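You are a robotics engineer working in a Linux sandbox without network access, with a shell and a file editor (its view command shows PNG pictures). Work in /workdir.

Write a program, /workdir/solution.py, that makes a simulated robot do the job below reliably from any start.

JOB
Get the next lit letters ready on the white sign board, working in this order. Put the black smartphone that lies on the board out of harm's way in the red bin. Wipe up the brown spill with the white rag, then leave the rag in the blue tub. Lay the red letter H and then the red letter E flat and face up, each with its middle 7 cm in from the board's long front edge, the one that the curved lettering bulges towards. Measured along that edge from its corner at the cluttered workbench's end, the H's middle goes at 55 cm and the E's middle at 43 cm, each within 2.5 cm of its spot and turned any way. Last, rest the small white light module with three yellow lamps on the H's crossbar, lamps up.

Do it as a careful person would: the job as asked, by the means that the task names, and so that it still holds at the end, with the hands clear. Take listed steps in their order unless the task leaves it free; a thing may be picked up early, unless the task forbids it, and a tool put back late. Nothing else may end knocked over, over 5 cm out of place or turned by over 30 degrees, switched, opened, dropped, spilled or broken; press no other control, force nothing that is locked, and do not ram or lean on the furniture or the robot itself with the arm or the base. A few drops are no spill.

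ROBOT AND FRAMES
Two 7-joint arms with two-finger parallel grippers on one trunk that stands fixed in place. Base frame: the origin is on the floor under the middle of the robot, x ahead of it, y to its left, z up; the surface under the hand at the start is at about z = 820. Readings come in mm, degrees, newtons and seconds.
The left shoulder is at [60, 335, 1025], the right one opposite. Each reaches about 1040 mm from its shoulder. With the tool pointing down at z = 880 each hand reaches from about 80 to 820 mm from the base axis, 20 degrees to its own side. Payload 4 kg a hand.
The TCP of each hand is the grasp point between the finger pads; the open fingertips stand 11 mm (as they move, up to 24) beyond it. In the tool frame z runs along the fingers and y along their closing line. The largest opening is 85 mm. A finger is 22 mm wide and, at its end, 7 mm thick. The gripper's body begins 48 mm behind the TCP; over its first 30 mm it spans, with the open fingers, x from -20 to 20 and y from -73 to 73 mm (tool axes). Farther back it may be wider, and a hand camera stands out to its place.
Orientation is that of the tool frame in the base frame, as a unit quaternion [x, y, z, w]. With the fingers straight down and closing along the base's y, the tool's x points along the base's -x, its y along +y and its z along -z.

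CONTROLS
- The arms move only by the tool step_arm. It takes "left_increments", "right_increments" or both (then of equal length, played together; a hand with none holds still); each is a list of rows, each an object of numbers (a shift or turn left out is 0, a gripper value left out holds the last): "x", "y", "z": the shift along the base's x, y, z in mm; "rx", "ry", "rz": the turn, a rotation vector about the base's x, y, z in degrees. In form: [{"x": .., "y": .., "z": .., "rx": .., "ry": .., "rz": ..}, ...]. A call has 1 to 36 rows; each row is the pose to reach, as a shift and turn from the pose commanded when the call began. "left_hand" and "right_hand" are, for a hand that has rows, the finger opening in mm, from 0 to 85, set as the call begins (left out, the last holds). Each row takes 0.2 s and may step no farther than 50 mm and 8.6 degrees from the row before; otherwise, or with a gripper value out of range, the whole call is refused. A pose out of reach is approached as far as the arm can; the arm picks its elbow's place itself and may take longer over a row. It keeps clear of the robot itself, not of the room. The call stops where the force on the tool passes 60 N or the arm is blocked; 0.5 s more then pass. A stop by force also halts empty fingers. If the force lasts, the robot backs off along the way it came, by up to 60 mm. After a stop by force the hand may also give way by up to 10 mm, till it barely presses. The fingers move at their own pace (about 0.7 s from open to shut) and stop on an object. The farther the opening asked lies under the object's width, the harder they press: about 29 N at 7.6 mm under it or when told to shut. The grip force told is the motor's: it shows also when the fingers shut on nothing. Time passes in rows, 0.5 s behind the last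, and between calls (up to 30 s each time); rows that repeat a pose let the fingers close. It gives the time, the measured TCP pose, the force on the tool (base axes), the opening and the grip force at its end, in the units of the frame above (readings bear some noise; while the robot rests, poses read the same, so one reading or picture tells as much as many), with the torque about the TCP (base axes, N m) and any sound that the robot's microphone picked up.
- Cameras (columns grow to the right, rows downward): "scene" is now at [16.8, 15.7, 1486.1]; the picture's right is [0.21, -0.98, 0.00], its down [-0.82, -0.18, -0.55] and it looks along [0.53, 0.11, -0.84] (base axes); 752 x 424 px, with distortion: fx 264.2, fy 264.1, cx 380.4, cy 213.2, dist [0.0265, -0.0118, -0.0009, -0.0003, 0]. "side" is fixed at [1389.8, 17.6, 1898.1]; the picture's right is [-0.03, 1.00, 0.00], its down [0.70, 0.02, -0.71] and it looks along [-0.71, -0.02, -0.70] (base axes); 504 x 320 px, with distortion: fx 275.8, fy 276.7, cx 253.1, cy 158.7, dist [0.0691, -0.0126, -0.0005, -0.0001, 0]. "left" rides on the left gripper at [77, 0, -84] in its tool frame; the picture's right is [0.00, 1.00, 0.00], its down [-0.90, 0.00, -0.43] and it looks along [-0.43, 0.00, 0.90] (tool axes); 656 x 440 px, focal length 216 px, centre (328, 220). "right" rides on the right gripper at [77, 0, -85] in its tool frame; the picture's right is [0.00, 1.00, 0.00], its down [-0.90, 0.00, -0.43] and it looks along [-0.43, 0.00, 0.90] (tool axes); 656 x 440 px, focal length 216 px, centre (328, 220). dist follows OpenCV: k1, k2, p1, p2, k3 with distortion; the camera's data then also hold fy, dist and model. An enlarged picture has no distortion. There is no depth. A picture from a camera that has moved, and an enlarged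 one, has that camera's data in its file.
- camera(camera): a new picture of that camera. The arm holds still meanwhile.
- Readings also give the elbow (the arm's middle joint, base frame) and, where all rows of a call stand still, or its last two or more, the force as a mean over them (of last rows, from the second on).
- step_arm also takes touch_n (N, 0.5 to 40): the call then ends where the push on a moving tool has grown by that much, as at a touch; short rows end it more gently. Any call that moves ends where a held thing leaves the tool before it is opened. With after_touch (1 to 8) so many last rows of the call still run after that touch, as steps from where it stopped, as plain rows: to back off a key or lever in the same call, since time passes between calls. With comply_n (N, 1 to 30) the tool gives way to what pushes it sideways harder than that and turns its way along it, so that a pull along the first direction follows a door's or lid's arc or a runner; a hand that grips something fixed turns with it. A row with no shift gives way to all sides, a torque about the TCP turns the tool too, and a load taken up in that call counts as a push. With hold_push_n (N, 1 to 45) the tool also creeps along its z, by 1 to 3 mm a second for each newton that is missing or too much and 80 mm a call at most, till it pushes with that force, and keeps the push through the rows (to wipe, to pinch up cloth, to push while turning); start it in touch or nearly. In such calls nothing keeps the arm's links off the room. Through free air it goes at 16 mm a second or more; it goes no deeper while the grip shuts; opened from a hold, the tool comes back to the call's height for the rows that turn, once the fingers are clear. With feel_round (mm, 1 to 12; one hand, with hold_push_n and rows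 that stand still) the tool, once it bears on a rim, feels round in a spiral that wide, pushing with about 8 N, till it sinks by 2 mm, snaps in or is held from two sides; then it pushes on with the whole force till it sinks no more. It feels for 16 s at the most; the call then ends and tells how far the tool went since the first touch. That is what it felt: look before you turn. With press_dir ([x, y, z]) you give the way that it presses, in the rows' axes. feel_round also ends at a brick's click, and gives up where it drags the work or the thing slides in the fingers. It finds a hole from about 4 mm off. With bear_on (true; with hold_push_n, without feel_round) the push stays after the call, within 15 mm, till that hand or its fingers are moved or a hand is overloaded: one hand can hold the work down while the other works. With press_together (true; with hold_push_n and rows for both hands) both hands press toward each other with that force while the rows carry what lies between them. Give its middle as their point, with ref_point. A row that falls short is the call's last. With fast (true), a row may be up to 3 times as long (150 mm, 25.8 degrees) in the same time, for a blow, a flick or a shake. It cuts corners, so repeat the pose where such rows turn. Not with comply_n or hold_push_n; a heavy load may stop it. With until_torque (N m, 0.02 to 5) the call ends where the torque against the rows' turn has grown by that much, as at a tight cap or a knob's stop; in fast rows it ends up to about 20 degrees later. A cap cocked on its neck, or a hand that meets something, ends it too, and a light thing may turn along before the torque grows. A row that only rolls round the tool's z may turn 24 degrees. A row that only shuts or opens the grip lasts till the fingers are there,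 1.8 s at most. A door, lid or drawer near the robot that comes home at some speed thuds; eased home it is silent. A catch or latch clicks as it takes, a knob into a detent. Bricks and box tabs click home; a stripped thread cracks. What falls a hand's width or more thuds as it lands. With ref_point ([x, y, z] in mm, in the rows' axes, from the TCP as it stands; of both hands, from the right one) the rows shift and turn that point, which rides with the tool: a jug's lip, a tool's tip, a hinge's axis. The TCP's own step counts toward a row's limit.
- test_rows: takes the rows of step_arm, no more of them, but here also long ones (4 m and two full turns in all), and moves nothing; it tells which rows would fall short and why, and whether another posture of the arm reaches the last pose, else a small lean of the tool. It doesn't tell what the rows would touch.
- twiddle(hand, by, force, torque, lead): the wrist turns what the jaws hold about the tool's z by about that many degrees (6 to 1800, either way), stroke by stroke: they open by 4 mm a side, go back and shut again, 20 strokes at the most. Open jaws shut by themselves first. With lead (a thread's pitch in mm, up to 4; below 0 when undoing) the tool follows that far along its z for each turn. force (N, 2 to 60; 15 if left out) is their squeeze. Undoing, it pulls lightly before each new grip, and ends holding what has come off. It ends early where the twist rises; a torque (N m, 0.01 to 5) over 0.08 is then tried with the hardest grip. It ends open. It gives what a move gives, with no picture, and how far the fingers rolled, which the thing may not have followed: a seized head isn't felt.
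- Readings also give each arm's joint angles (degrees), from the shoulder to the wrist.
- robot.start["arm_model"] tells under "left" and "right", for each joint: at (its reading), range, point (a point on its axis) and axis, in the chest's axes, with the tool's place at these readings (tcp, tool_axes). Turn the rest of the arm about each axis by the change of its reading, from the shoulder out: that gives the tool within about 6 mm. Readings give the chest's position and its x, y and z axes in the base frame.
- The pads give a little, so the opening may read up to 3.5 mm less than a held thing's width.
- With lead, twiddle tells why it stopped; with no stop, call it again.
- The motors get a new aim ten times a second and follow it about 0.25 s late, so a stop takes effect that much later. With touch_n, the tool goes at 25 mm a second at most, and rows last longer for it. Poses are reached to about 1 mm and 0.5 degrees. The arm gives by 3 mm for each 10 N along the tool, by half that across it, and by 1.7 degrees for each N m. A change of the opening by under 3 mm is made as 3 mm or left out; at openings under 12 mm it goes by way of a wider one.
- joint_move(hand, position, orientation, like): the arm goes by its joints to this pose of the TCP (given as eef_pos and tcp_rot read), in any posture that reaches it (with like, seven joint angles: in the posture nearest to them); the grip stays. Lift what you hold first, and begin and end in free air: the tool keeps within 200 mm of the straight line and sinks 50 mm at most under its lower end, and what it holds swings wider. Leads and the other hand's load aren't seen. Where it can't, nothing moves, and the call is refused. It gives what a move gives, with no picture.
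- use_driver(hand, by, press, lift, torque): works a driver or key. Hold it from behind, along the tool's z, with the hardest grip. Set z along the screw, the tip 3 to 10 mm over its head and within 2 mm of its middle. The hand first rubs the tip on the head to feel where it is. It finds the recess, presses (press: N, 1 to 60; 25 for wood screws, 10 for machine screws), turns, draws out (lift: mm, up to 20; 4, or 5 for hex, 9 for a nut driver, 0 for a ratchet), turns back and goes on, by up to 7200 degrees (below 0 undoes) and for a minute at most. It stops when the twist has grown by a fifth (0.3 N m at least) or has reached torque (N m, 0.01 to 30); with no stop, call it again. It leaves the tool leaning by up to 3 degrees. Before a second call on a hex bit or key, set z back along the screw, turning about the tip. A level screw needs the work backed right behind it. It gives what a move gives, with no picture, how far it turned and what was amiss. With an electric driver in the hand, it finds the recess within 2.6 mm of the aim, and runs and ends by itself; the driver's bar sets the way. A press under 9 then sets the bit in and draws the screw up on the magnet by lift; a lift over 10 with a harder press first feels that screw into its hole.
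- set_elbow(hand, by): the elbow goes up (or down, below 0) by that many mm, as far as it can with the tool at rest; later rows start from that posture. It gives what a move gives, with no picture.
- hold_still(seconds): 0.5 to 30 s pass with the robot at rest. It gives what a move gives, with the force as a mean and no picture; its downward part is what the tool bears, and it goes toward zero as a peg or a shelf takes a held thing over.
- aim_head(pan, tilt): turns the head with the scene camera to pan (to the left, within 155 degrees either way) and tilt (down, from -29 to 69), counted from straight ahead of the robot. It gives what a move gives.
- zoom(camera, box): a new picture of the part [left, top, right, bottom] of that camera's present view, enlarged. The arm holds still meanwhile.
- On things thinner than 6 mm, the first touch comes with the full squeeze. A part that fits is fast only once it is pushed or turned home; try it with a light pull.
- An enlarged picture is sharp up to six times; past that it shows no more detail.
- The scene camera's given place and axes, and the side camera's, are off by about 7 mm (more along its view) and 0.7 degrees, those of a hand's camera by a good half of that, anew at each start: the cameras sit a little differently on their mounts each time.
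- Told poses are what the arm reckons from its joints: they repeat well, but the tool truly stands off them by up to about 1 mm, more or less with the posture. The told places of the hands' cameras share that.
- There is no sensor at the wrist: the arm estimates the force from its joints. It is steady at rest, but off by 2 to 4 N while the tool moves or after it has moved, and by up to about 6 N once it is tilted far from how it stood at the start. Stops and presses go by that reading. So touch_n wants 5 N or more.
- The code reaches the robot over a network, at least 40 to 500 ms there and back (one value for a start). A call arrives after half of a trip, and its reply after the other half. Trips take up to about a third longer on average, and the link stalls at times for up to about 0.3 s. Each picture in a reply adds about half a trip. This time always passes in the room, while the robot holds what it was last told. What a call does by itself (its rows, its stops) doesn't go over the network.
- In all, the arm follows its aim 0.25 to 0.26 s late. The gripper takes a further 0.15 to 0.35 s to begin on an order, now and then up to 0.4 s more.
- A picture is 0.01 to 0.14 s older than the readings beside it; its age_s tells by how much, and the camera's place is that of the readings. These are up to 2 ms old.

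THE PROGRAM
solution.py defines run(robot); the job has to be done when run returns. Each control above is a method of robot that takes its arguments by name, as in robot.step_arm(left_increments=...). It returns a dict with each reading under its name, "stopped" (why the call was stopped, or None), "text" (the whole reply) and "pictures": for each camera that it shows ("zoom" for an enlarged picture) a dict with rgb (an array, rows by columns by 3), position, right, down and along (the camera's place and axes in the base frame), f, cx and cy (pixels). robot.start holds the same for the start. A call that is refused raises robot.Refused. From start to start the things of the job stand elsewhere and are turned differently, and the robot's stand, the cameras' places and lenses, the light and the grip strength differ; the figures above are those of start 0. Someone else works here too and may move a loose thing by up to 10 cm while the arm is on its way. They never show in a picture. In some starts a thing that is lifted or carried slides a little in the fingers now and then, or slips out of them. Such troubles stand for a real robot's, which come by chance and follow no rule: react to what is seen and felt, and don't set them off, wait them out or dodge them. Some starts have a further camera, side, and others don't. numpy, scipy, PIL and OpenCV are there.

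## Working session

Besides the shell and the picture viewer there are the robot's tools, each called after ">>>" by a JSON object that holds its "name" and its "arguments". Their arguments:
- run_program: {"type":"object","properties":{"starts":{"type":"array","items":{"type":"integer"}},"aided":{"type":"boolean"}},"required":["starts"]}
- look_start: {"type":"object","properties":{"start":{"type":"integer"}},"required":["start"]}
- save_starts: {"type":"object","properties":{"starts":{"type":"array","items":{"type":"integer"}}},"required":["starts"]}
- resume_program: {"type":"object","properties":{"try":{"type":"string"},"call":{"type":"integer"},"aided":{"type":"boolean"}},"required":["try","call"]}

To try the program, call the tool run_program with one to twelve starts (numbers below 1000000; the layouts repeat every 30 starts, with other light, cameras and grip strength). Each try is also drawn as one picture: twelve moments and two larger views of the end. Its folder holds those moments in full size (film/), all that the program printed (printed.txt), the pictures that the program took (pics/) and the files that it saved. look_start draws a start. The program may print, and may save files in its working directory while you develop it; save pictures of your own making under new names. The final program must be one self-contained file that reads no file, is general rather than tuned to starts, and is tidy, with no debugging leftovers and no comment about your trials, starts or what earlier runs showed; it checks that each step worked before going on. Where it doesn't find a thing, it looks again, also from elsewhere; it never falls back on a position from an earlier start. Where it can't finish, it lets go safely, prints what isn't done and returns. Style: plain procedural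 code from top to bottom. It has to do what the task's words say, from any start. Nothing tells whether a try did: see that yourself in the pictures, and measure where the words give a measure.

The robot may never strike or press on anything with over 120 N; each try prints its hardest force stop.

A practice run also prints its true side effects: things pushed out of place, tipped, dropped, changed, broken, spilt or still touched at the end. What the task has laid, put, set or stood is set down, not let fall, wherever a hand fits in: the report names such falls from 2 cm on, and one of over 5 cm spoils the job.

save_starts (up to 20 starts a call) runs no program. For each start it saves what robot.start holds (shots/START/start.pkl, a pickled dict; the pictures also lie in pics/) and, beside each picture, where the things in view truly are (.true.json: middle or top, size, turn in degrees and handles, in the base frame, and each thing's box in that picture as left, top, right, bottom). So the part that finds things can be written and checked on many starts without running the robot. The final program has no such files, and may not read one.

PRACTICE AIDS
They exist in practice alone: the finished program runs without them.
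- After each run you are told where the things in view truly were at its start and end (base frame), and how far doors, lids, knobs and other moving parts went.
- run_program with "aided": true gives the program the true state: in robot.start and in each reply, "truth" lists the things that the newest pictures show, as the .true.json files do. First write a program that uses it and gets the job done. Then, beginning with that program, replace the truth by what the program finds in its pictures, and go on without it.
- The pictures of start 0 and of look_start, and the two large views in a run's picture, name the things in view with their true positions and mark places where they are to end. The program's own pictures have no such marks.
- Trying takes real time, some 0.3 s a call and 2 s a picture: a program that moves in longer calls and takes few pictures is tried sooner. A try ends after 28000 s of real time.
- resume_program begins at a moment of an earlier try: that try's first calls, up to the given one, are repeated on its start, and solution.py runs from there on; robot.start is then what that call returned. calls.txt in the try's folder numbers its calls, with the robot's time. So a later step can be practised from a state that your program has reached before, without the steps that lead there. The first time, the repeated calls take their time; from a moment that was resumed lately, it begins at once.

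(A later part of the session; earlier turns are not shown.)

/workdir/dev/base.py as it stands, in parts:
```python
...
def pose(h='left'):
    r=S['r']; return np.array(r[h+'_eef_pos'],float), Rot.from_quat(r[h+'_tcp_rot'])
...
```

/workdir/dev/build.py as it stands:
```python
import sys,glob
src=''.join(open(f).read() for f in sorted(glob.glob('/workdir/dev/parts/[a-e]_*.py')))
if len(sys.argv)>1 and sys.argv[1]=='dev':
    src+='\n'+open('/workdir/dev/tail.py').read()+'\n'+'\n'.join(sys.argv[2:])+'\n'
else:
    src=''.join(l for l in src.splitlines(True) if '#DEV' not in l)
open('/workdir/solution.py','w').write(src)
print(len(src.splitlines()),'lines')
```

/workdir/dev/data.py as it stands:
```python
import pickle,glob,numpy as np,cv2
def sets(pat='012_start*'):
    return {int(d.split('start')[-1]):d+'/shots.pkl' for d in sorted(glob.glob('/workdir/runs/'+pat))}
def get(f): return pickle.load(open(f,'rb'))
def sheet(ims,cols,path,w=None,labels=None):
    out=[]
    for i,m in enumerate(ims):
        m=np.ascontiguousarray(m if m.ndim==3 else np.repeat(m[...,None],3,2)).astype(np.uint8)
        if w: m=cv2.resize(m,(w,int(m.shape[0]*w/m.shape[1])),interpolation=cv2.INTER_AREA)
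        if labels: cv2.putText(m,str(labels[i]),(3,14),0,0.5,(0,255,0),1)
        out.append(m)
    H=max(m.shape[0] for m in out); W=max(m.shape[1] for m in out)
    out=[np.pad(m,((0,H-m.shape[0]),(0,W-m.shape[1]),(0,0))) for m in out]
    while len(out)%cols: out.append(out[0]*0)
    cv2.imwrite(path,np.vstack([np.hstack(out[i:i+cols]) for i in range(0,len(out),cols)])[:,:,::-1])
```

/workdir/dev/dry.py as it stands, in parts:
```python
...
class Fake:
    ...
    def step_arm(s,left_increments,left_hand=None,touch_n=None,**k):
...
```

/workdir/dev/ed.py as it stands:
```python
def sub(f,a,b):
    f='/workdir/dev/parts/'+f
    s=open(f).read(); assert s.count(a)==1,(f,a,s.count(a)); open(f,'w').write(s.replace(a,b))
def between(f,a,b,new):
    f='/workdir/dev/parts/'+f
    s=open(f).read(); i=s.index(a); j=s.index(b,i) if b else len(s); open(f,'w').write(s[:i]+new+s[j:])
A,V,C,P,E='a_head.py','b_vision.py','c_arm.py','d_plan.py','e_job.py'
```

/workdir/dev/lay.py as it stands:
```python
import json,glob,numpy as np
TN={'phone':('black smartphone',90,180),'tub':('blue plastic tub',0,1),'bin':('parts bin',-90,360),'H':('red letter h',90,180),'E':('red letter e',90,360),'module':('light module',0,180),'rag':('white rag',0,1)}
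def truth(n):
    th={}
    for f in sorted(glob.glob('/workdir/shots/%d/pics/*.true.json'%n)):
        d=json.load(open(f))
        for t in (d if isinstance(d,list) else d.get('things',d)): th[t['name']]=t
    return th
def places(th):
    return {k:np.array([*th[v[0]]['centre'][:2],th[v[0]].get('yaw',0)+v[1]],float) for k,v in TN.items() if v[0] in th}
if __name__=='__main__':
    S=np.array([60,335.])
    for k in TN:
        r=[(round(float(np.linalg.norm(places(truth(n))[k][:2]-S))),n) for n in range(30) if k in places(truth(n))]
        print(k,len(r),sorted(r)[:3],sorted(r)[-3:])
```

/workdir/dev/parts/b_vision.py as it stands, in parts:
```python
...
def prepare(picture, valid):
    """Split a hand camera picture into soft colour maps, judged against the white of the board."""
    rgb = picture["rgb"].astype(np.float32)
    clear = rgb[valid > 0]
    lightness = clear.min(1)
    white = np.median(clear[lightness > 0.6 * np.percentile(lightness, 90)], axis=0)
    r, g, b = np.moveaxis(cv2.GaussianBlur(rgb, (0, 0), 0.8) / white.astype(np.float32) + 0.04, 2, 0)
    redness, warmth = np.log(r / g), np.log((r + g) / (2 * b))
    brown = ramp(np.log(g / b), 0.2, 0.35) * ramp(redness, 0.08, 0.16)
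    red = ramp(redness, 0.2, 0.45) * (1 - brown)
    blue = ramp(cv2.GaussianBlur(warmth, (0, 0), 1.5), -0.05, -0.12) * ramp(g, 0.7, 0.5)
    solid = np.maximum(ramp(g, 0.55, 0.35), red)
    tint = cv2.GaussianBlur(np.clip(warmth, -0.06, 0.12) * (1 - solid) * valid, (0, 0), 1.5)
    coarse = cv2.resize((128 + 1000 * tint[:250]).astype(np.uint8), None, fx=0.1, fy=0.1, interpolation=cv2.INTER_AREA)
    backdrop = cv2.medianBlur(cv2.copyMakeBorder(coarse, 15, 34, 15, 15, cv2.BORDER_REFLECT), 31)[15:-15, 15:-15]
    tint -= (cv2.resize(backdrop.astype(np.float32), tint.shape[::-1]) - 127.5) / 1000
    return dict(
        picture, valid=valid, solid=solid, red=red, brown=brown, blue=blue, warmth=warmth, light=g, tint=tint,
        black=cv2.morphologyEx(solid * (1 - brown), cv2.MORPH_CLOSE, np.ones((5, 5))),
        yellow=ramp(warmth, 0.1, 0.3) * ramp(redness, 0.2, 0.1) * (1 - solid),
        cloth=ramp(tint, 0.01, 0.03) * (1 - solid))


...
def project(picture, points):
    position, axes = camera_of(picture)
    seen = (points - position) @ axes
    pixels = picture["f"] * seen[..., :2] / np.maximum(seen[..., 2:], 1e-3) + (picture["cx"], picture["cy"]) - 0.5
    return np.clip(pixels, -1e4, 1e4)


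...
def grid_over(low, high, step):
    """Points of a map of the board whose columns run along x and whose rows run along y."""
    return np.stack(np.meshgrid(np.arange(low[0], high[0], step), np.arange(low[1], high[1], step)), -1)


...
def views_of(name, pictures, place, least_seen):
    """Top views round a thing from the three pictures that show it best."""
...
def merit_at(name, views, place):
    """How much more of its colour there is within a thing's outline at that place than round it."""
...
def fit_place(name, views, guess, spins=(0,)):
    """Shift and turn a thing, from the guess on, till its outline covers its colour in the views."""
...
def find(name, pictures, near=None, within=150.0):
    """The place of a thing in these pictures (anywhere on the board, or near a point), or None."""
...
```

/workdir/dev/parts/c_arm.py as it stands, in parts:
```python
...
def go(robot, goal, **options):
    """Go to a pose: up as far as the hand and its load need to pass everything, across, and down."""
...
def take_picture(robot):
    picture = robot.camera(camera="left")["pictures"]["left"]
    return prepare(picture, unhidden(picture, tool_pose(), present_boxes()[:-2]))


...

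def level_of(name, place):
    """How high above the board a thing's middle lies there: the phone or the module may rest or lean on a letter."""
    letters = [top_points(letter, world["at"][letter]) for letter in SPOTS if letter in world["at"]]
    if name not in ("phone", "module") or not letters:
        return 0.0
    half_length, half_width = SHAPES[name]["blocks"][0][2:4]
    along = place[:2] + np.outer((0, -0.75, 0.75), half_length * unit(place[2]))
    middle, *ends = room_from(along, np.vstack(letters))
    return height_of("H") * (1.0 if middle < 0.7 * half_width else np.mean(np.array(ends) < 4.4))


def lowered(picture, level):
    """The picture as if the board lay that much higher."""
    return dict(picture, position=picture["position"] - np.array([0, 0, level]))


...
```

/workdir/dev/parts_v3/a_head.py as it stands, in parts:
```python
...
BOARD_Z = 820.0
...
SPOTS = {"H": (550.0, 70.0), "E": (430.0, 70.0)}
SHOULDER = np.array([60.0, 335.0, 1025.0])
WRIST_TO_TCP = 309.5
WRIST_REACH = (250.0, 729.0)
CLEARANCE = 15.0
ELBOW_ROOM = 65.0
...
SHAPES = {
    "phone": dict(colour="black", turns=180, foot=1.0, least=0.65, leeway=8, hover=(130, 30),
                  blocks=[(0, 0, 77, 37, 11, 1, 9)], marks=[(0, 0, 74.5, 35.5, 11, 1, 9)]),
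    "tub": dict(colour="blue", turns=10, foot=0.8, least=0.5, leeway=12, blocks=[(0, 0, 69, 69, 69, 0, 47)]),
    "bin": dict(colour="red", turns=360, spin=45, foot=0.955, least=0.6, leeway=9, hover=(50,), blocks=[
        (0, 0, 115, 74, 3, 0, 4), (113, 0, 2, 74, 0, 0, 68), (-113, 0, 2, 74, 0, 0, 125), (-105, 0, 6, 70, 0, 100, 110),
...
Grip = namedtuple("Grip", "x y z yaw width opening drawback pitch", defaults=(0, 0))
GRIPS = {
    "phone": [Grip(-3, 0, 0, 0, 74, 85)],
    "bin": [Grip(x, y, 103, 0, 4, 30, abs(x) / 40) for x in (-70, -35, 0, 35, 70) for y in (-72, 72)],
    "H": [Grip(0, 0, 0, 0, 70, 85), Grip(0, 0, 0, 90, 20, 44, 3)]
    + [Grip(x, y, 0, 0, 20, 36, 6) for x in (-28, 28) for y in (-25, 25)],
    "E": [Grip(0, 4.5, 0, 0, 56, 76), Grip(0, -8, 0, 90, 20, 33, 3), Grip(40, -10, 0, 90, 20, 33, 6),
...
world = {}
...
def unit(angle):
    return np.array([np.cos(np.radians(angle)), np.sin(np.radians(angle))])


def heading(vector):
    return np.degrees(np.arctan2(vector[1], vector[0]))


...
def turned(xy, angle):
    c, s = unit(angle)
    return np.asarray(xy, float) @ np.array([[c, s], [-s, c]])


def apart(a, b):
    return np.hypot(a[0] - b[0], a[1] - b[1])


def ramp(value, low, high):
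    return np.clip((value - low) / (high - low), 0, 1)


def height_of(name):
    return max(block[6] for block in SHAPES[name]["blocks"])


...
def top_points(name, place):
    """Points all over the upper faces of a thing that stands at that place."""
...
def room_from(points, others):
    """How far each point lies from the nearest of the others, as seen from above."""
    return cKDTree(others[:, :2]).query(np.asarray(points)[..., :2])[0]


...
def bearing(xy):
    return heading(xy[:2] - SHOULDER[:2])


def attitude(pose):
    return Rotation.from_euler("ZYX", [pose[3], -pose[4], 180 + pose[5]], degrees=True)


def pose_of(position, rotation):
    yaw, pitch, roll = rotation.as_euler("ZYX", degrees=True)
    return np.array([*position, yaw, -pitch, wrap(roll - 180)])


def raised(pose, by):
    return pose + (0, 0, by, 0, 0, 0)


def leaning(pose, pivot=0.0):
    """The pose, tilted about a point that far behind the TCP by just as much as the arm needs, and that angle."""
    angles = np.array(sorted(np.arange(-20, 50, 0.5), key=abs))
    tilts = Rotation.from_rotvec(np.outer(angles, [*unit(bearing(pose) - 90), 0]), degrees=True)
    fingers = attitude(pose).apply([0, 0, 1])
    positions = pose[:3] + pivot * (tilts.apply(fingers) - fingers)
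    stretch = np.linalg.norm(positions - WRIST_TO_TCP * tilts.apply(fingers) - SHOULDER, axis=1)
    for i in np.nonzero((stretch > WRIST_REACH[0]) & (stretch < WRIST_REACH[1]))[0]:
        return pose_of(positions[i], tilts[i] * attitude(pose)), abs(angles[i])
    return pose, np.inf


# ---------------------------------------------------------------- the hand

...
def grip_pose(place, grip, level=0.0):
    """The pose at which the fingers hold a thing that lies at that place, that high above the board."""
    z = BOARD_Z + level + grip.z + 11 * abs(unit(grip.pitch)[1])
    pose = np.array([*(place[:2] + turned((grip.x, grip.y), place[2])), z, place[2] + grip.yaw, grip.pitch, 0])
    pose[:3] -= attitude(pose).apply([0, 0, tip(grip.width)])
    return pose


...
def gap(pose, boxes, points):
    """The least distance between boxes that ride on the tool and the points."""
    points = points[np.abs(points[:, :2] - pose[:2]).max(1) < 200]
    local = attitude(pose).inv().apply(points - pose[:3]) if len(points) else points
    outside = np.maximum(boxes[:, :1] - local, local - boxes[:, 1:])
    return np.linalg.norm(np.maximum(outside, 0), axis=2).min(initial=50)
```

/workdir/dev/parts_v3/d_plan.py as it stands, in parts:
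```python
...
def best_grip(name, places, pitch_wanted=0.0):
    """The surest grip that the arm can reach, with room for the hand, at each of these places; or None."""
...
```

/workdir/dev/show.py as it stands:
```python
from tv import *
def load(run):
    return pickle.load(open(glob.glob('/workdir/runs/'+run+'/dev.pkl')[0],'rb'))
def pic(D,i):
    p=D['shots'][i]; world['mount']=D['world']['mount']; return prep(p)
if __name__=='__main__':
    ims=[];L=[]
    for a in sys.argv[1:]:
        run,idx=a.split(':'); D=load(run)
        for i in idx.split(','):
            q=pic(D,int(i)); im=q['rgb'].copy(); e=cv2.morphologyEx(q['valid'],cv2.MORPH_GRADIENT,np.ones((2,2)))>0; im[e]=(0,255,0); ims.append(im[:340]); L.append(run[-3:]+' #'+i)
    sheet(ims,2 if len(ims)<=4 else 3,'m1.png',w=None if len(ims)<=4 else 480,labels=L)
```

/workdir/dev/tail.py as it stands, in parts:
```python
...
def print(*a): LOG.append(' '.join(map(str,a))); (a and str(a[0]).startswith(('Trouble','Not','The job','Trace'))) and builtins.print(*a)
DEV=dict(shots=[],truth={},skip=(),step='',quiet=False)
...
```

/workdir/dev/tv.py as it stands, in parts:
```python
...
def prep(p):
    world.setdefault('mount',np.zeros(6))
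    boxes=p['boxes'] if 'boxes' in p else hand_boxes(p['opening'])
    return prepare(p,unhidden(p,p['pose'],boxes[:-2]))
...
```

```bash
cd /workdir/runs/033_start501; ls; tail -n +172 calls.txt | cut -c1-260 | head -42; grep -h -A12 '"black smartphone' /workdir/shots/44/pics/*left*.true.json | head -60
```

```text
calls.txt
dev.pkl
film
film.png
log.txt
pics
printed.txt
solution.py
172 294.3 s step_arm
173 296.5 s step_arm
174 297.7 s step_arm
175 298.5 s step_arm
176 299.7 s step_arm
177 300.6 s step_arm
178 301.9 s step_arm
179 302.7 s step_arm
180 303.5 s step_arm
181 304.7 s step_arm
182 305.5 s step_arm
183 306.3 s step_arm
184 307.1 s step_arm
185 307.9 s step_arm
186 309.1 s step_arm
187 309.9 s step_arm
188 310.7 s step_arm
189 311.7 s step_arm
190 312.5 s step_arm
191 313.3 s step_arm
192 314.3 s step_arm
193 315.1 s step_arm
194 315.9 s step_arm
195 316.9 s step_arm
196 317.6 s step_arm
197 318.4 s step_arm
198 319.4 s step_arm
199 320.2 s step_arm
200 321.0 s step_arm
201 323.5 s step_arm
202 323.6 s camera
203 328.0 s step_arm
204 328.1 s camera
205 331.2 s step_arm
206 332.6 s step_arm
207 335.6 s step_arm
208 337.6 s step_arm
209 339.9 s step_arm
210 341.6 s step_arm
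211 344.1 s step_arm
212 344.1 s cameragrep: /workdir/shots/44/pics/*left*.true.json: No such file or directory
```

```bash
cd /workdir/dev; python3 show.py '033*501:23,29,30,34' '033*509:24,26'; ls /workdir/shots | head -80 | tr '\n' ' '; ls /workdir/dev; cat tv.py
```

```text
0 1 10 11 12 13 14 15 16 17 18 19 2 20 21 22 23 24 25 26 27 28 29 3 4 5 6 7 8 9 base.py
binmeas.py
build.py
calib.py
col.py
data.py
dry.out
dry.py
dry2.py
ed.py
endview.py
exp1.py
exp2.py
fix1.py
geo.py
grid.py
hook2.py
hook_rag.py
lay.py
m1.png
m2.png
maps.pkl
mc.py
meas2.py
mkresume.py
mont.py
parts
parts_old
parts_v1
parts_v2
parts_v3
plotlay.py
res.py
show.py
summ.py
t2.py
t3.py
t4.py
tail.py
tp.py
trest.py
tv.out
tv.py
tw.py
import sys,time
from data import *
from lay import TN
exec(open('/workdir/dev/parts/a_head.py').read()+open('/workdir/dev/parts/b_vision.py').read())
def err(name,pl,th):
    if pl is None: return 'NONE'
    t=th[TN[name][0]]; d=pl[:2]-t['centre'][:2]
    return '%5.1f %5.1f %5.1f'%(d[0],d[1],wrap(pl[2]-t.get('yaw',0)-TN[name][1],TN[name][2]))
def prep(p):
    world.setdefault('mount',np.zeros(6))
    boxes=p['boxes'] if 'boxes' in p else hand_boxes(p['opening'])
    return prepare(p,unhidden(p,p['pose'],boxes[:-2]))
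if __name__=='__main__':
  S=sets(); names=sys.argv[1].split(',')
  for n in S:
    world['mount']=np.zeros(6)
    P=[prep(p) for p in get(S[n])]
    th={t['name']:t for p in P[:6] for t in p['truth']}
    t=time.time(); ok=calibrate(P[:6]); t1=time.time()-t
    b=world['board']=find_board(P[:6])
    if 'board' in names: print(n,ok,np.round(world['mount'],2),'%.1fs'%t1,'board',np.round(b-[*th['sign board']['top'][:2],0],1))
    for name in names:
        if name=='board': continue
        t=time.time(); pl=find(name,P[:6]); t1=time.time()-t; m=world['merits']
        q=[p for p in P if p['tag']==TN[name][0]][0]; th2={**th,**{t['name']:t for t in q['truth']}}
        t=time.time(); pl2=find(name,[q],near=np.array(th[TN[name][0]]['centre'],float)); t2=time.time()-t
        print(n,name,err(name,pl,th),m[:2],'| hover',err(name,pl2,th2),world['merits'][:2])
```

View /workdir/dev/m1.png

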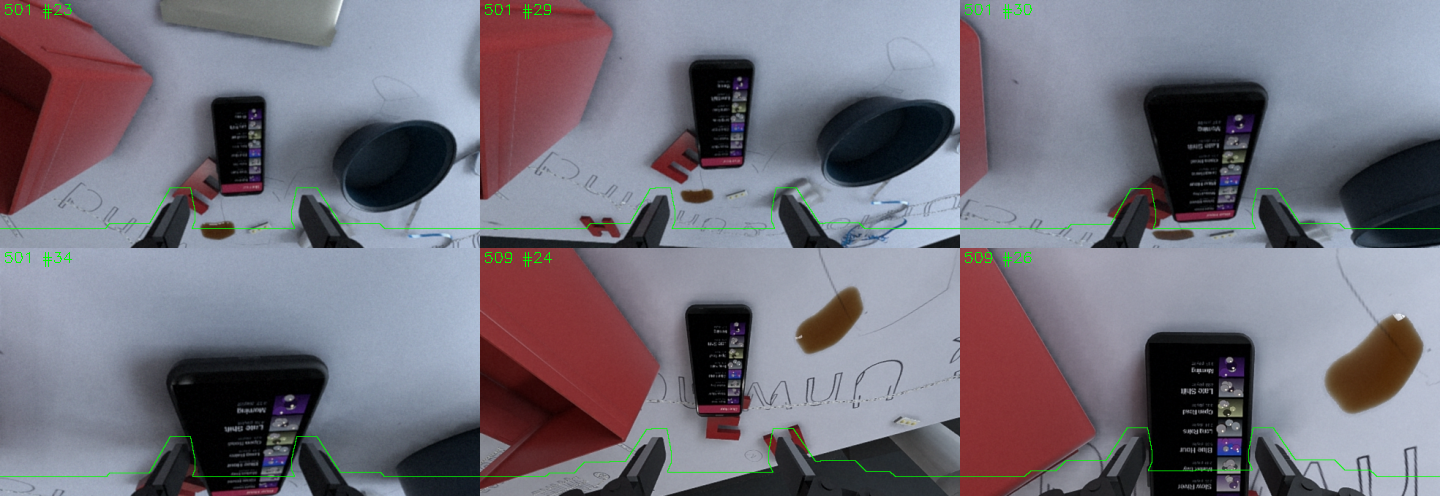

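```bash
cd /workdir/runs; for d in 02[0-9]_* 030_*; do [ -f $d/log.txt ] && { t=$(grep -E "Trouble|false stop" $d/log.txt | sed 's/Trouble: the //; s/ is no longer in the fingers./ LOST/' | tr '\n' ';' | cut -c1-150); h=$(grep -c "lay a rest" $d/log.txt); [ -n "$t" ] && echo "$d hop=$h $t"; }; done; ls /workdir/shots/4/pics; python3 - <<'EOF'
import json,glob
for f in glob.glob('/workdir/shots/4/pics/*.true.json'):
    d=json.load(open(f))
    for t in (d if isinstance(d,list) else d.get('things',[])):
        if 'phone' in t['name']: print(f,t)
EOF
```

```text
020_start367 hop=0 bin is nowhere to be seen.;bin is nowhere to be seen.;bin is nowhere to be seen.;bin is nowhere to be seen.;bin is nowhere to be seen.;bin is nowhere 
020_start370 hop=0 arm fell short (stopped in row 1 (left hand): the held thing left the tool; the commanded pose is now the measured one).;
022_start369 hop=0 phone LOST;
022_start381 hop=0 module LOST;hand finds no way to the module.;hand finds no way to the module.;hand finds no way to the module.;hand finds no way to the module.;hand f
022_start382 hop=0 hand touched nothing on its way down.;hand touched nothing on its way down.;
024_start365 hop=0 H LOST;module LOST;
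024_start381 hop=0 H LOST;
024_start389 hop=0 bin is out of reach.;
026_start394 hop=0 phone LOST;E LOST;
026_start400 hop=0 phone LOST;
026_start427 hop=0 module LOST;module has been moved.;
028_start369 hop=0 E LOST;
028_start394 hop=0 arm fell short (stopped in row 1 (left hand): the held thing left the tool; the commanded pose is now the measured one).;
028_start400 hop=0 arm fell short (stopped in row 1 (left hand): the held thing left the tool; the commanded pose is now the measured one).;arm fell short (stopped in ro
028_start427 hop=0 arm fell short (stopped in row 1 (left hand): the held thing left the tool; the commanded pose is now the measured one).;arm fell short (stopped in ro
029_start322 hop=1   false stop;
029_start365 hop=1 E LOST;E LOST;E LOST;
029_start394 hop=1 phone LOST;
029_start400 hop=1   false stop;
030_start500 hop=1 module LOST;module LOST;module LOST;
030_start501 hop=1 E LOST;
030_start503 hop=1   false stop;
030_start505 hop=1   false stop;
030_start506 hop=1 H LOST;
030_start507 hop=1   false stop;
000_left.json
000_left.png
000_left.true.json
000_right.json
000_right.png
000_right.true.json
000_scene.json
000_scene.png
000_scene.true.json
000_side.json
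000_side.png
000_side.true.json
/workdir/shots/4/pics/000_side.true.json {'name': 'black smartphone', 'centre': [697.0, 455.0, 825.0], 'size': [74.0, 154.0, 10.0], 'yaw': -111.0, 'tilt': 0, 'foot_top_z': [820.0, 829.0], 'box': [206, 234, 247, 261]}
/workdir/shots/4/pics/000_scene.true.json {'name': 'black smartphone', 'centre': [697.0, 455.0, 825.0], 'size': [74.0, 154.0, 10.0], 'yaw': -111.0, 'tilt': 0, 'foot_top_z': [820.0, 829.0], 'box': [275, 118, 323, 153]}
/workdir/shots/4/pics/000_right.true.json {'name': 'black smartphone', 'centre': [697.0, 455.0, 825.0], 'size': [74.0, 154.0, 10.0], 'yaw': -111.0, 'tilt': 0, 'foot_top_z': [820.0, 829.0], 'box': [466, 268, 529, 319]}
/workdir/shots/4/pics/000_left.true.json {'name': 'black smartphone', 'centre': [697.0, 455.0, 825.0], 'size': [74.0, 154.0, 10.0], 'yaw': -111.0, 'tilt': 0, 'foot_top_z': [820.0, 829.0], 'box': [308, 293, 354, 341]}
```

```bash
cd /workdir; cat > solution.py <<'EOF'
import numpy as np
def run(robot):
    s=robot.start
    print(s['text'][:900])
    r=robot.step_arm(left_increments=[dict(z=15*i) for i in range(1,8)])
    print(r['text'][:900])
    print(robot.test_rows(left_increments=[dict(z=15*i) for i in range(1,8)])['text'][:900])
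EOF
python3 - <<'EOF'
import pickle
s=pickle.load(open('/workdir/shots/4/start.pkl','rb'))
for j in s['arm_model']['left']['joints'] if 'joints' in s['arm_model']['left'] else s['arm_model']['left'].items(): print(j)
EOF
sed -n 160,174p runs/033_start501/calls.txt
```

```text
('at', [-48.12, -5.5, -18.94, 94.8, -1.82, 90.42, -150.75])
('range', [[-175.0, 175.0], [-126.0, 126.0], [-175.0, 175.0], [2.0, 145.0], [-175.0, 175.0], [-117.0, 117.0], [-175.0, 175.0]])
('point', [[60.0, 330.0, -128.4], [56.0, 333.6, 0.0], [37.8, 322.8, 209.4], [27.5, 302.3, 418.6], [212.4, 398.6, 419.9], [304.9, 450.2, 420.6], [305.0, 449.9, 253.2]])
('axis', [[0.0, 0.0, -1.0], [-0.7446, 0.6675, 0.0], [-0.0639, -0.0713, 0.9954], [-0.4886, 0.8719, 0.0311], [0.8724, 0.4887, 0.007], [-0.4887, 0.8725, -0.0006], [0.0, -0.0007, -1.0]])
('slides', [False, False, False, False, False, False, False])
('tcp', [305.0, 449.8, 111.1])
('tool_axes', [[-1.0, -0.0001, 0.0], [-0.0001, 1.0, -0.0007], [0.0, -0.0007, -1.0]])
160 278.0 s camera
161 281.0 s step_arm
162 281.1 s camera
163 282.6 s step_arm
164 282.7 s camera
165 283.6 s step_arm
166 286.4 s step_arm
167 287.1 s step_arm
168 287.2 s camera
169 289.0 s step_arm
170 291.5 s step_arm
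171 293.1 s hold_still
172 294.3 s step_arm
173 296.5 s step_arm
174 297.7 s step_arm
```

>>> {"name": "resume_program", "arguments": {"try": "033_start501", "call": 173}}

```text
start 501: the program ran to its end; ended at 298 s after 2 calls; force stops 0; side effects: parts bin was pushed out of place; phone was dropped, not set down; black smartphone was let fall 6 cm into its place; picture: runs/034_start501/film.png
truly, at the start (base frame, mm): black smartphone middle [704.0, 307.0, 825.0], turned 124.0 degrees; parts bin middle [818.0, 665.0, 883.0], turned 147.0 degrees; white rag middle [505.0, 148.0, 827.0], its own corners [[437.0, 143.0, 822.0], [458.0, 118.0, 821.0], [540.0, 91.0, 821.0], [508.0, 89.0, 827.0]], 52% lying open; blue plastic tub middle [670.0, 140.0, 843.0], turned -90.0 degrees; red letter h middle [295.0, 607.0, 825.0], turned -90.0 degrees; sign board top [590.0, 200.0, 820.0], turned -90.0 degrees; red letter e middle [253.0, 393.0, 825.0], turned -90.0 degrees; light module middle [493.0, 284.0, 822.0], turned -54.0 degrees; curled blue liner scrap middle [355.0, -119.0, 834.0], its own corners [[388.0, -192.0, 837.0], [385.0, -89.0, 829.0], [389.0, -87.0, 827.0], [388.0, -187.0, 837.0]], 66% lying open; self-adhesive light strip middle [484.0, -90.0, 829.0], its own corners [[452.0, -95.0, 821.0], [831.0, 45.0, 823.0], [831.0, 45.0, 829.0], [451.0, -100.0, 821.0]], 98% lying open; blue backing liner middle [485.0, -90.0, 829.0], its own corners [[412.0, -79.0, 826.0], [830.0, 46.0, 823.0], [830.0, 46.0, 829.0], [411.0, -83.0, 822.0]], 99% lying open
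truly, at the end (base frame, mm): black smartphone middle [647.0, 355.0, 832.0], turned 101.0 degrees; parts bin middle [738.0, 603.0, 883.0], turned 147.0 degrees; white rag middle [505.0, 148.0, 827.0], its own corners [[437.0, 143.0, 822.0], [458.0, 118.0, 821.0], [540.0, 91.0, 821.0], [508.0, 89.0, 827.0]], 52% lying open; blue plastic tub middle [670.0, 140.0, 843.0], turned -90.0 degrees; red letter h middle [295.0, 607.0, 825.0], turned -90.0 degrees; sign board top [590.0, 200.0, 820.0], turned -90.0 degrees; red letter e middle [574.0, 399.0, 825.0], turned -125.0 degrees; light module middle [493.0, 284.0, 822.0], turned -54.0 degrees; silver foil pouch middle [906.0, 360.0, 823.0]
clock: 296.5
left_eef_pos: [631.6, 364.7, 1008.5]
left_tcp_rot: [0.986, -0.064, -0.156, -0.015]
left_contact_force: [0.3, -0.2, -1.3]
left_torque: [-0.01, 0.08, -0.15]
left_opening: 20.0
left_grasp_force: 0.1
left_joint angles: [-0.9, 57.7, 4.8, 22.4, 0.0, 117.5, 11.6]
left_elbow: [416.0, 341.0, 1249.1]
left hand out of reach, approached as far as the arm can: row 8 (row 8: joint 6 at its end (1 is at the shoulder); short by 13.0 mm and 0.0 degrees)
right_eef_pos: [399.9, -551.2, 1198.7]
right_tcp_rot: [0.0, 1.0, -0.001, 0.0]
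right_contact_force: [1.1, -0.1, 2.1]
right_torque: [0.23, 0.22, 0.13]
right_opening: 85.3
right_grasp_force: 0.1
right_joint angles: [-72.6, 38.3, -98.7, 61.1, 43.7, 117.5, 175.5]
right_elbow: [124.0, -578.0, 1359.1]
left joints allow a turn about the tool's z of: [170.0, -190.0]
chest position: [0.1, 0.1, 1025.0]
chest axes: [[1.0, 0.0, 0.0], [0.0, 1.0, 0.0], [0.0
clock: 297.5
left_eef_pos: [631.0, 364.8, 1024.5]
left_tcp_rot: [0.987, -0.067, -0.143, -0.019]
left_contact_force: [-1.0, 0.7, -0.8]
left_torque: [-0.14, -0.12, 0.05]
left_opening: 20.0
left_grasp_force: 0.1
left_joint angles: [-2.7, 56.3, -6.2, 22.5, 9.0, 117.5, 9.4]
left_elbow: [409.0, 352.0, 1258.8]
left hand out of reach, approached as far as the arm can: row 2 (row 2: joint 6 at its end (1 is at the shoulder); short by 13.0 mm and 2.0 degrees)
right_eef_pos: [399.9, -551.1, 1198.7]
right_tcp_rot: [-0.001, 1.0, 0.0, 0.0]
right_contact_force: [0.6, -0.3, 1.8]
right_torque: [0.24, 0.18, 0.1]
right_opening: 85.3
right_grasp_force: 0.1
right_joint angles: [-72.6, 38.3, -98.7, 61.0, 43.7, 117.5, 175.5]
right_elbow: [124.0, -578.0, 1359.1]
left joints allow a turn about the tool's z of: [170.0, -190.0]
chest position: [0.1, 0.1, 1025.0]
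chest axes: [[1.0, 0.0, 0.0], [0.0, 1.0, 0.0], [0.0,
left hand would fall short: row 2, 3, 4, 5, 6, 7 (row 2: joint 6 at its end (1 is at the shoulder); short by 13.0 mm and 2.0 degrees; no clear posture reaches the last pose from here; it does with the tool turned by [17.0, -24.0, -6.0] degrees about the base axes)
```

```bash
cd /workdir/dev; cat > fix2.py <<'EOF'
from ed import *
sub(A,"""WRIST_TO_TCP = 309.5
WRIST_REACH = (250.0, 729.0)
""","""UPPER_ARM, FOREARM, WRIST_TO_TCP = 421.0, 314.0, 309.5
WRIST_REACH = (250.0, 729.0)
WRIST_BEND = 112.0
""")
between(A,"def leaning(","# ---------------------------------------------------------------- the hand",'''def in_reach(positions, fingers):
    """Whether the arm, elbow up, gets the TCP to each of these positions with the fingers pointing that way."""
    wrists = positions - WRIST_TO_TCP * fingers - SHOULDER
    stretch = np.linalg.norm(wrists, axis=1)
    at_wrist = np.arccos(np.clip((stretch ** 2 + FOREARM ** 2 - UPPER_ARM ** 2) / (2 * stretch * FOREARM), -1, 1))
    slope = np.arcsin(wrists[:, 2] / stretch) - at_wrist
    forearms = np.c_[(np.cos(slope) * unit(heading(wrists.T))).T, np.sin(slope)]
    within = (stretch > WRIST_REACH[0]) & (stretch < WRIST_REACH[1])
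    return within & ((forearms * fingers).sum(1) > unit(WRIST_BEND)[0])


def leaning(pose, pivot=0.0):
    """The pose, tilted about a point that far behind the TCP by just as much as the arm needs, and that angle."""
    angles = np.array(sorted(np.arange(-20, 50, 0.5), key=abs))
    tilts = Rotation.from_rotvec(np.outer(angles, [*unit(bearing(pose) - 90), 0]), degrees=True)
    fingers = attitude(pose).apply([0, 0, 1])
    positions = pose[:3] + pivot * (tilts.apply(fingers) - fingers)
    for i in np.nonzero(in_reach(positions, tilts.apply(fingers)))[0]:
        return pose_of(positions[i], tilts[i] * attitude(pose)), abs(angles[i])
    return pose, np.inf


''')
between(C,"def level_of(","def lowered(",'''def level_of(name, place):
    """How high above the board a thing lies there: the phone or the module may rest on a letter, or bridge its gap."""
    letters = [top_points(letter, world["at"][letter]) for letter in SPOTS if letter in world["at"]]
    if name not in ("phone", "module") or not letters:
        return 0
    half_length, half_width = SHAPES[name]["blocks"][0][2:4]
    along = place[:2] + np.outer((0, -0.8, 0.8), half_length * unit(place[2]))
    middle, *ends = room_from(along, np.vstack(letters))
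    return height_of("H") if middle < 0.7 * half_width or max(ends) < 6 else 0


''')
EOF
python3 fix2.py; python3 dry.py > dry.new; grep -c FAIL dry.new; head -5 dry.new
cat > tph.py <<'EOF'
from tv import *
import re
from multiprocessing import Pool
def variants(q):
    c=lambda m:cv2.morphologyEx(m,cv2.MORPH_CLOSE,np.ones((5,5)))
    s,b,r=q['solid'],q['brown'],q['red']
    return [c(s),c(s*(1-b)),c(s*(1-np.maximum(b,r)))]
def one(f):
    D=pickle.load(open(f,'rb')); out=[]
    if 'board' not in D['world'] or D['world']['board'] is None: return out
    world.update(D['world'])
    for i,p in enumerate(D['shots']):
        if not p.get('truth') or p.get('held') or 'pose' not in p: continue
        th={t['name']:t for t in p['truth']}
        if 'black smartphone' not in th: continue
        t=th['black smartphone']; c=np.array(t['centre'],float)
        if 'parts bin' in th and apart(c,th['parts bin']['centre'])<80: continue
        if apart(c,p['pose'])>70: continue
        h=p['pose'][2]-BOARD_Z
        q=prep(p); row=[]
        tp=np.array([c[0],c[1],t['yaw']+90])
        for v in variants(q):
            q['black']=v; qq=dict(q,position=q['position']-np.array([0,0,10*(c[2]>832.5)]))
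            if h>100:
                pl=find('phone',[qq],c); m=world['merits'][0] if world['merits'] else 0
            else:
                vs=views_of('phone',[qq],tp,0.08); pl=fit_place('phone',vs,tp); m=merit_at('phone',vs,pl)
            e=turned(pl[:2]-c[:2],-tp[2]) if pl is not None else (99,99)
            row+=[e[0],e[1],m]
        out.append((f.split('/')[-2],i,h,c[2],*row))
    return out
if __name__=='__main__':
    fs=sorted(glob.glob('/workdir/runs/0[23]*/dev.pkl'))
    with Pool() as P: R=[r for o in P.map(one,fs) for r in o]
    pickle.dump(R,open('tph.pkl','wb'))
    A=np.array([r[2:] for r in R],float)
    for hn,hm in (('high',A[:,0]>100),('low',(A[:,0]<=100)&(A[:,0]>30)),('down',A[:,0]<=30)):
        for zn,zm in (('board',A[:,1]<827),('lean',(A[:,1]>=827)&(A[:,1]<=832.5)),('onE',A[:,1]>832.5)):
            B=A[hm&zm]
            if len(B): print(hn,zn,len(B),' | '.join('along %.1f max %.1f across %.1f merit min %.2f med %.2f'%(np.abs(B[:,2+3*k]).mean(),np.abs(B[:,2+3*k]).max(),np.abs(B[:,3+3*k]).max(),B[:,4+3*k].min(),np.median(B[:,4+3*k])) for k in range(3)))
EOF
time python3 tph.py
```

```text
0
(0, None)   | E:17 phone:27 phone*:165 E:17 rag:221 H:17 E:25 module:27
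(1, None)   | E:18 phone:44 phone*:167 rag:221 H:33 E:17 module:27
(2, None)   | E:17 phone:27 phone*:165 rag:221 H:17 E:17 module:27
(3, None)   | E:18 phone:27 phone*:165 rag:221 H:33 E:17 module:27
(4, None)   | E:17 phone:27 phone*:165 rag:221 H:57 E:25 module:27
high board 107 along 6.9 max 99.0 across 99.0 merit min 0.50 med 0.92 | along 6.9 max 99.0 across 99.0 merit min 0.50 med 0.92 | along 1.6 max 19.3 across 3.5 merit min 0.72 med 0.76
high lean 22 along 3.3 max 6.9 across 1.3 merit min 0.68 med 0.76 | along 3.3 max 6.9 across 1.3 merit min 0.68 med 0.76 | along 85.6 max 99.0 across 99.0 merit min 0.61 med 0.63
high onE 76 along 3.8 max 99.0 across 99.0 merit min 0.10 med 0.85 | along 3.8 max 99.0 across 99.0 merit min 0.10 med 0.85 | along 3.2 max 76.6 across 176.7 merit min 0.69 med 0.72
low board 76 along 2.1 max 14.7 across 13.0 merit min 0.80 med 0.90 | along 2.1 max 14.7 across 13.0 merit min 0.80 med 0.90 | along 2.1 max 14.7 across 13.0 merit min 0.69 med 0.75
low lean 11 along 9.6 max 15.5 across 10.7 merit min 0.37 med 0.39 | along 9.6 max 15.5 across 10.7 merit min 0.37 med 0.39 | along 1.3 max 2.6 across 1.5 merit min 0.67 med 0.76
low onE 64 along 4.4 max 32.8 across 1.8 merit min 0.70 med 0.88 | along 1.1 max 3.3 across 1.8 merit min 0.84 med 0.88 | along 1.1 max 3.3 across 1.8 merit min 0.69 med 0.84
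down board 69 along 1.8 max 4.9 across 3.2 merit min 0.73 med 0.88 | along 1.8 max 4.9 across 3.2 merit min 0.73 med 0.88 | along 1.8 max 4.6 across 3.2 merit min 0.53 med 0.72
down lean 6 along 2.0 max 2.8 across 9.6 merit min 0.72 med 0.75 | along 2.0 max 2.8 across 9.6 merit min 0.72 med 0.75 | along 1.9 max 2.8 across 11.2 merit min 0.52 med 0.74
down onE 29 along 9.1 max 39.5 across 3.1 merit min 0.66 med 0.85 | along 1.4 max 3.3 across 2.3 merit min 0.83 med 0.87 | along 1.4 max 3.3 across 2.3 merit min 0.64 med 0.78
real	0m29.139s
user	0m52.994s
sys	0m2.503s
```

```bash
cd /workdir/dev; python3 - <<'EOF'
import re
s=open('tph.py').read()
s=s.replace("""    return [c(s),c(s*(1-b)),c(s*(1-np.maximum(b,r)))]""","""    rgb=q['rgb'].astype(np.float32); clear=rgb[q['valid']>0]; l=clear.min(1); white=np.median(clear[l>0.6*np.percentile(l,90)],axis=0)
    R,G,B=np.moveaxis(cv2.GaussianBlur(rgb,(0,0),0.8)/white.astype(np.float32)+0.04,2,0)
    return [c(s*(1-b)),c(s*(1-np.maximum(b,r*ramp(np.log(G/B),-0.25,-0.1)))),c(s*(1-np.maximum(b,r*ramp(np.log(G/B),-0.15,-0.05))))]""")
s=s.replace("pl=find('phone',[qq],c); m","pl=find('phone',[qq],c,100); m").replace("    A=np.array","    [print(r[:2],np.round(r[2:],1)) for r in R if max(map(abs,r[7:9]))>6]\n    A=np.array")
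open('tph.py','w').write(s)
EOF
python3 tph.py
```

```text
('028_start365', 15) [1.991e+02 8.640e+02 9.900e+01 9.900e+01 1.000e-01 9.900e+01 9.900e+01
 6.000e-01 9.900e+01 9.900e+01 6.000e-01]
('029_start427', 15) [ 46.1 825.   14.7   5.1   0.9  14.7   5.1   0.9  14.7   5.1   0.9]
('032_start508', 15) [ 46.3 825.   10.4  13.    0.9  10.4  13.    0.9  10.4  13.    0.9]
('033_start509', 24) [ 1.433e+02  8.310e+02  1.020e+01 -1.000e-01  7.000e-01  6.200e+00
 -4.000e-01  8.000e-01  6.200e+00 -4.000e-01  8.000e-01]
high board 107 along 6.9 max 99.0 across 99.0 merit min 0.54 med 0.92 | along 1.4 max 3.6 across 3.5 merit min 0.88 med 0.92 | along 1.5 max 3.6 across 3.5 merit min 0.88 med 0.92
high lean 22 along 3.4 max 10.2 across 1.4 merit min 0.67 med 0.76 | along 3.1 max 6.2 across 1.0 merit min 0.78 med 0.83 | along 3.1 max 6.2 across 1.0 merit min 0.78 med 0.83
high onE 76 along 3.9 max 99.0 across 99.0 merit min 0.13 med 0.85 | along 3.6 max 99.0 across 99.0 merit min 0.65 med 0.91 | along 3.6 max 99.0 across 99.0 merit min 0.65 med 0.91
low board 76 along 2.1 max 14.7 across 13.0 merit min 0.80 med 0.90 | along 2.1 max 14.7 across 13.0 merit min 0.84 med 0.90 | along 2.1 max 14.7 across 13.0 merit min 0.84 med 0.90
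low lean 11 along 9.6 max 15.5 across 10.7 merit min 0.37 med 0.39 | along 3.4 max 5.4 across 1.5 merit min 0.63 med 0.66 | along 11.6 max 17.3 across 1.5 merit min 0.59 med 0.62
low onE 64 along 1.1 max 3.3 across 1.8 merit min 0.84 med 0.88 | along 1.1 max 3.3 across 1.8 merit min 0.85 med 0.88 | along 1.1 max 3.3 across 1.8 merit min 0.85 med 0.88
down board 69 along 1.8 max 4.9 across 3.2 merit min 0.73 med 0.88 | along 1.8 max 4.9 across 3.2 merit min 0.73 med 0.88 | along 1.8 max 4.9 across 3.2 merit min 0.73 med 0.88
down lean 6 along 2.0 max 2.8 across 9.6 merit min 0.72 med 0.75 | along 1.7 max 2.8 across 2.9 merit min 0.72 med 0.79 | along 1.7 max 2.8 across 2.9 merit min 0.72 med 0.79
down onE 29 along 1.4 max 3.3 across 2.3 merit min 0.83 med 0.87 | along 1.4 max 3.3 across 2.3 merit min 0.83 med 0.87 | along 1.4 max 3.3 across 2.3 merit min 0.83 med 0.87
```

```bash
cd /workdir/dev; cat > fix3.py <<'EOF'
from ed import *
sub(V,"""    blue = ramp(""","""    scarlet = red * ramp(np.log(g / b), -0.25, -0.1)
    blue = ramp(""")
sub(V,"black=cv2.morphologyEx(solid * (1 - brown), cv2.MORPH_CLOSE, np.ones((5, 5))),","black=cv2.morphologyEx(solid * (1 - np.maximum(brown, scarlet)), cv2.MORPH_CLOSE, np.ones((5, 5))),")
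EOF
python3 fix3.py; cat > hook3.py <<'EOF'
DEV['skip']=('wipe','rag','lay the','rest the'); DEV['look']=False
GRIPS['phone']=[Grip(-28,0,0,0,74,85)]
_take=take_phone
def take_phone(robot):
    if not DEV.get('zoomed'):
        DEV['zoomed']=1; at=world['at']['phone']
        go(robot,raised(grip_pose(at,best_grip('phone',[at])._replace(x=0)),110),left_hand=85.)
        p=take_picture(robot); px=project(p,np.array([[*at[:2],825.]]))[0]
        z=robot.zoom(camera='left',box=[int(px[0]-130),int(px[1]-100),int(px[0]+130),int(px[1]+75)])['pictures']['zoom']
        g=turned(grid_over((-90,-55),(90,55),0.2),at[2])+at[:2]
        cv2.imwrite('ortho.png',cv2.remap(z['rgb'],project(z,np.dstack([g,np.full(g.shape[:2],825.)])).astype(np.float32),None,cv2.INTER_LINEAR)[::-1,:,::-1])
    _take(robot)
_r2=run
def run(robot): DEV['zoomed']=0; _r2(robot)
EOF
python3 build.py dev "$(cat hook3.py)"
```

```text
1375 lines
```

>>> {"name": "run_program", "arguments": {"starts": [504,365,394], "aided": true}}

```text
start 504: the program ran to its end; ended at 151 s after 80 calls; force stops 0; side effects: none; picture: runs/035_start504/film.png
truly, at the start (base frame, mm): black smartphone middle [623.0, 483.0, 825.0], turned -86.0 degrees; parts bin middle [498.0, 727.0, 884.0], turned 90.0 degrees; white rag middle [505.0, 248.0, 827.0], its own corners [[437.0, 243.0, 822.0], [458.0, 218.0, 821.0], [540.0, 191.0, 821.0], [508.0, 189.0, 827.0]], 52% lying open; blue plastic tub middle [670.0, 240.0, 843.0], turned -90.0 degrees; red letter h middle [259.0, 541.0, 825.0], turned -90.0 degrees; sign board top [590.0, 300.0, 820.0], turned -90.0 degrees; red letter e middle [229.0, 383.0, 825.0], turned -90.0 degrees; light module middle [385.0, 309.0, 822.0], turned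 -82.0 degrees; curled blue liner scrap middle [355.0, -19.0, 834.0], its own corners [[388.0, -92.0, 837.0], [385.0, 11.0, 829.0], [389.0, 13.0, 827.0], [388.0, -87.0, 837.0]], 66% lying open; blue backing liner middle [485.0, 10.0, 829.0], its own corners [[412.0, 21.0, 826.0], [830.0, 146.0, 823.0], [830.0, 146.0, 829.0], [411.0, 17.0, 822.0]], 99% lying open; self-adhesive light strip middle [484.0, 10.0, 829.0], its own corners [[452.0, 5.0, 821.0], [831.0, 145.0, 823.0], [831.0, 145.0, 829.0], [451.0, 0.0, 821.0]], 98% lying open
truly, at the end (base frame, mm): black smartphone middle [514.0, 726.0, 830.0], turned -90.0 degrees; parts bin middle [499.0, 726.0, 884.0], turned 90.0 degrees; white rag middle [505.0, 248.0, 827.0], its own corners [[437.0, 243.0, 822.0], [458.0, 218.0, 821.0], [540.0, 191.0, 821.0], [508.0, 189.0, 827.0]], 52% lying open; blue plastic tub middle [670.0, 240.0, 843.0], turned -90.0 degrees; red letter h middle [259.0, 541.0, 825.0], turned -90.0 degrees; sign board top [590.0, 300.0, 820.0], turned -90.0 degrees; red letter e middle [325.0, 411.0, 826.0], turned -76.0 degrees; light module middle [385.0, 309.0, 822.0], turned -82.0 degrees; black smartphone side button middle [539.0, 688.0, 830.0], slid to -0.0 (shut 0.0, open 1.0)
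truly, parts that move: black smartphone side button slides from 0 (shut) to 1 (open) mm: -0 at the start, -0 to -0 on the way, -0 at the end
The job is done.

start 365: the program ran to its end; ended at 151 s after 80 calls; force stops 0; side effects: none; picture: runs/035_start365/film.png
truly, at the start (base frame, mm): black smartphone middle [680.0, 368.0, 825.0], turned -153.0 degrees; parts bin middle [698.0, 730.0, 883.0], turned -44.0 degrees; white rag middle [505.0, 148.0, 827.0], its own corners [[437.0, 143.0, 822.0], [458.0, 118.0, 821.0], [540.0, 91.0, 821.0], [508.0, 89.0, 827.0]], 52% lying open; blue plastic tub middle [670.0, 140.0, 843.0], turned -90.0 degrees; red letter h middle [279.0, 505.0, 825.0], turned -90.0 degrees; sign board top [590.0, 200.0, 820.0], turned -90.0 degrees; red letter e middle [251.0, 424.0, 825.0], turned -90.0 degrees; light module middle [238.0, 273.0, 822.0], turned 96.0 degrees; curled blue liner scrap middle [355.0, -119.0, 834.0], its own corners [[388.0, -192.0, 837.0], [385.0, -89.0, 829.0], [389.0, -87.0, 827.0], [388.0, -187.0, 837.0]], 66% lying open; self-adhesive light strip middle [484.0, -90.0, 829.0], its own corners [[452.0, -95.0, 821.0], [831.0, 45.0, 823.0], [831.0, 45.0, 829.0], [451.0, -100.0, 821.0]], 98% lying open; blue backing liner middle [485.0, -90.0, 829.0], its own corners [[412.0, -79.0, 826.0], [830.0, 46.0, 823.0], [830.0, 46.0, 829.0], [411.0, -83.0, 822.0]], 99% lying open
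truly, at the end (base frame, mm): black smartphone middle [690.0, 721.0, 830.0], turned -44.0 degrees; parts bin middle [699.0, 730.0, 883.0], turned -44.0 degrees; white rag middle [505.0, 148.0, 827.0], its own corners [[437.0, 143.0, 822.0], [458.0, 118.0, 821.0], [540.0, 91.0, 821.0], [508.0, 89.0, 827.0]], 52% lying open; blue plastic tub middle [670.0, 140.0, 843.0], turned -90.0 degrees; red letter h middle [279.0, 505.0, 825.0], turned -90.0 degrees; sign board top [590.0, 200.0, 820.0], turned -90.0 degrees; red letter e middle [582.0, 483.0, 825.0], turned -140.0 degrees; light module middle [238.0, 273.0, 822.0], turned 96.0 degrees; black smartphone side button middle [735.0, 713.0, 830.0], slid to -0.0 (shut 0.0, open 1.0)
truly, parts that move: black smartphone side button slides from 0 (shut) to 1 (open) mm: -0 at the start, -0 to -0 on the way, -0 at the end
The job is done.

start 394: the program ran to its end; ended at 166 s after 74 calls; force stops 0; side effects: none; picture: runs/035_start394/film.png
truly, at the start (base frame, mm): black smartphone middle [697.0, 455.0, 825.0], turned -111.0 degrees; parts bin middle [511.0, 724.0, 883.0], turned -136.0 degrees; white rag middle [505.0, 298.0, 827.0], its own corners [[437.0, 293.0, 822.0], [458.0, 268.0, 821.0], [540.0, 241.0, 821.0], [508.0, 239.0, 827.0]], 52% lying open; blue plastic tub middle [656.0, 286.0, 843.0], turned -173.0 degrees; red letter h middle [267.0, 843.0, 825.0], turned -90.0 degrees; sign board top [590.0, 350.0, 820.0], turned -90.0 degrees; red letter e middle [240.0, 571.0, 825.0], turned -90.0 degrees; light module middle [391.0, 222.0, 822.0], turned -38.0 degrees; curled blue liner scrap middle [355.0, 31.0, 834.0], its own corners [[388.0, -42.0, 837.0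], [385.0, 61.0, 829.0], [389.0, 63.0, 827.0], [388.0, -37.0, 837.0]], 66% lying open; blue backing liner middle [485.0, 60.0, 829.0], its own corners [[412.0, 71.0, 826.0], [830.0, 196.0, 823.0], [830.0, 196.0, 829.0], [411.0, 67.0, 822.0]], 99% lying open; self-adhesive light strip middle [484.0, 60.0, 829.0], its own corners [[452.0, 55.0, 821.0], [831.0, 195.0, 823.0], [831.0, 195.0, 829.0], [451.0, 50.0, 821.0]], 98% lying open
truly, at the end (base frame, mm): black smartphone middle [510.0, 726.0, 830.0], turned -136.0 degrees; parts bin middle [511.0, 724.0, 883.0], turned -136.0 degrees; white rag middle [505.0, 298.0, 827.0], its own corners [[437.0, 293.0, 822.0], [458.0, 268.0, 821.0], [540.0, 241.0, 821.0], [508.0, 239.0, 827.0]], 52% lying open; blue plastic tub middle [656.0, 286.0, 843.0], turned -173.0 degrees; red letter h middle [267.0, 843.0, 825.0], turned -90.0 degrees; sign board top [590.0, 350.0, 820.0], turned -90.0 degrees; red letter e middle [371.0, 398.0, 825.0], turned -80.0 degrees; light module middle [391.0, 222.0, 822.0], turned -38.0 degrees; black smartphone side button middle [501.0, 682.0, 830.0], slid to -0.0 (shut 0.0, open 1.0)
truly, parts that move: black smartphone side button slides from 0 (shut) to 1 (open) mm: -0 at the start, -0 to -0 on the way, -0 at the end
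The job is done.
```

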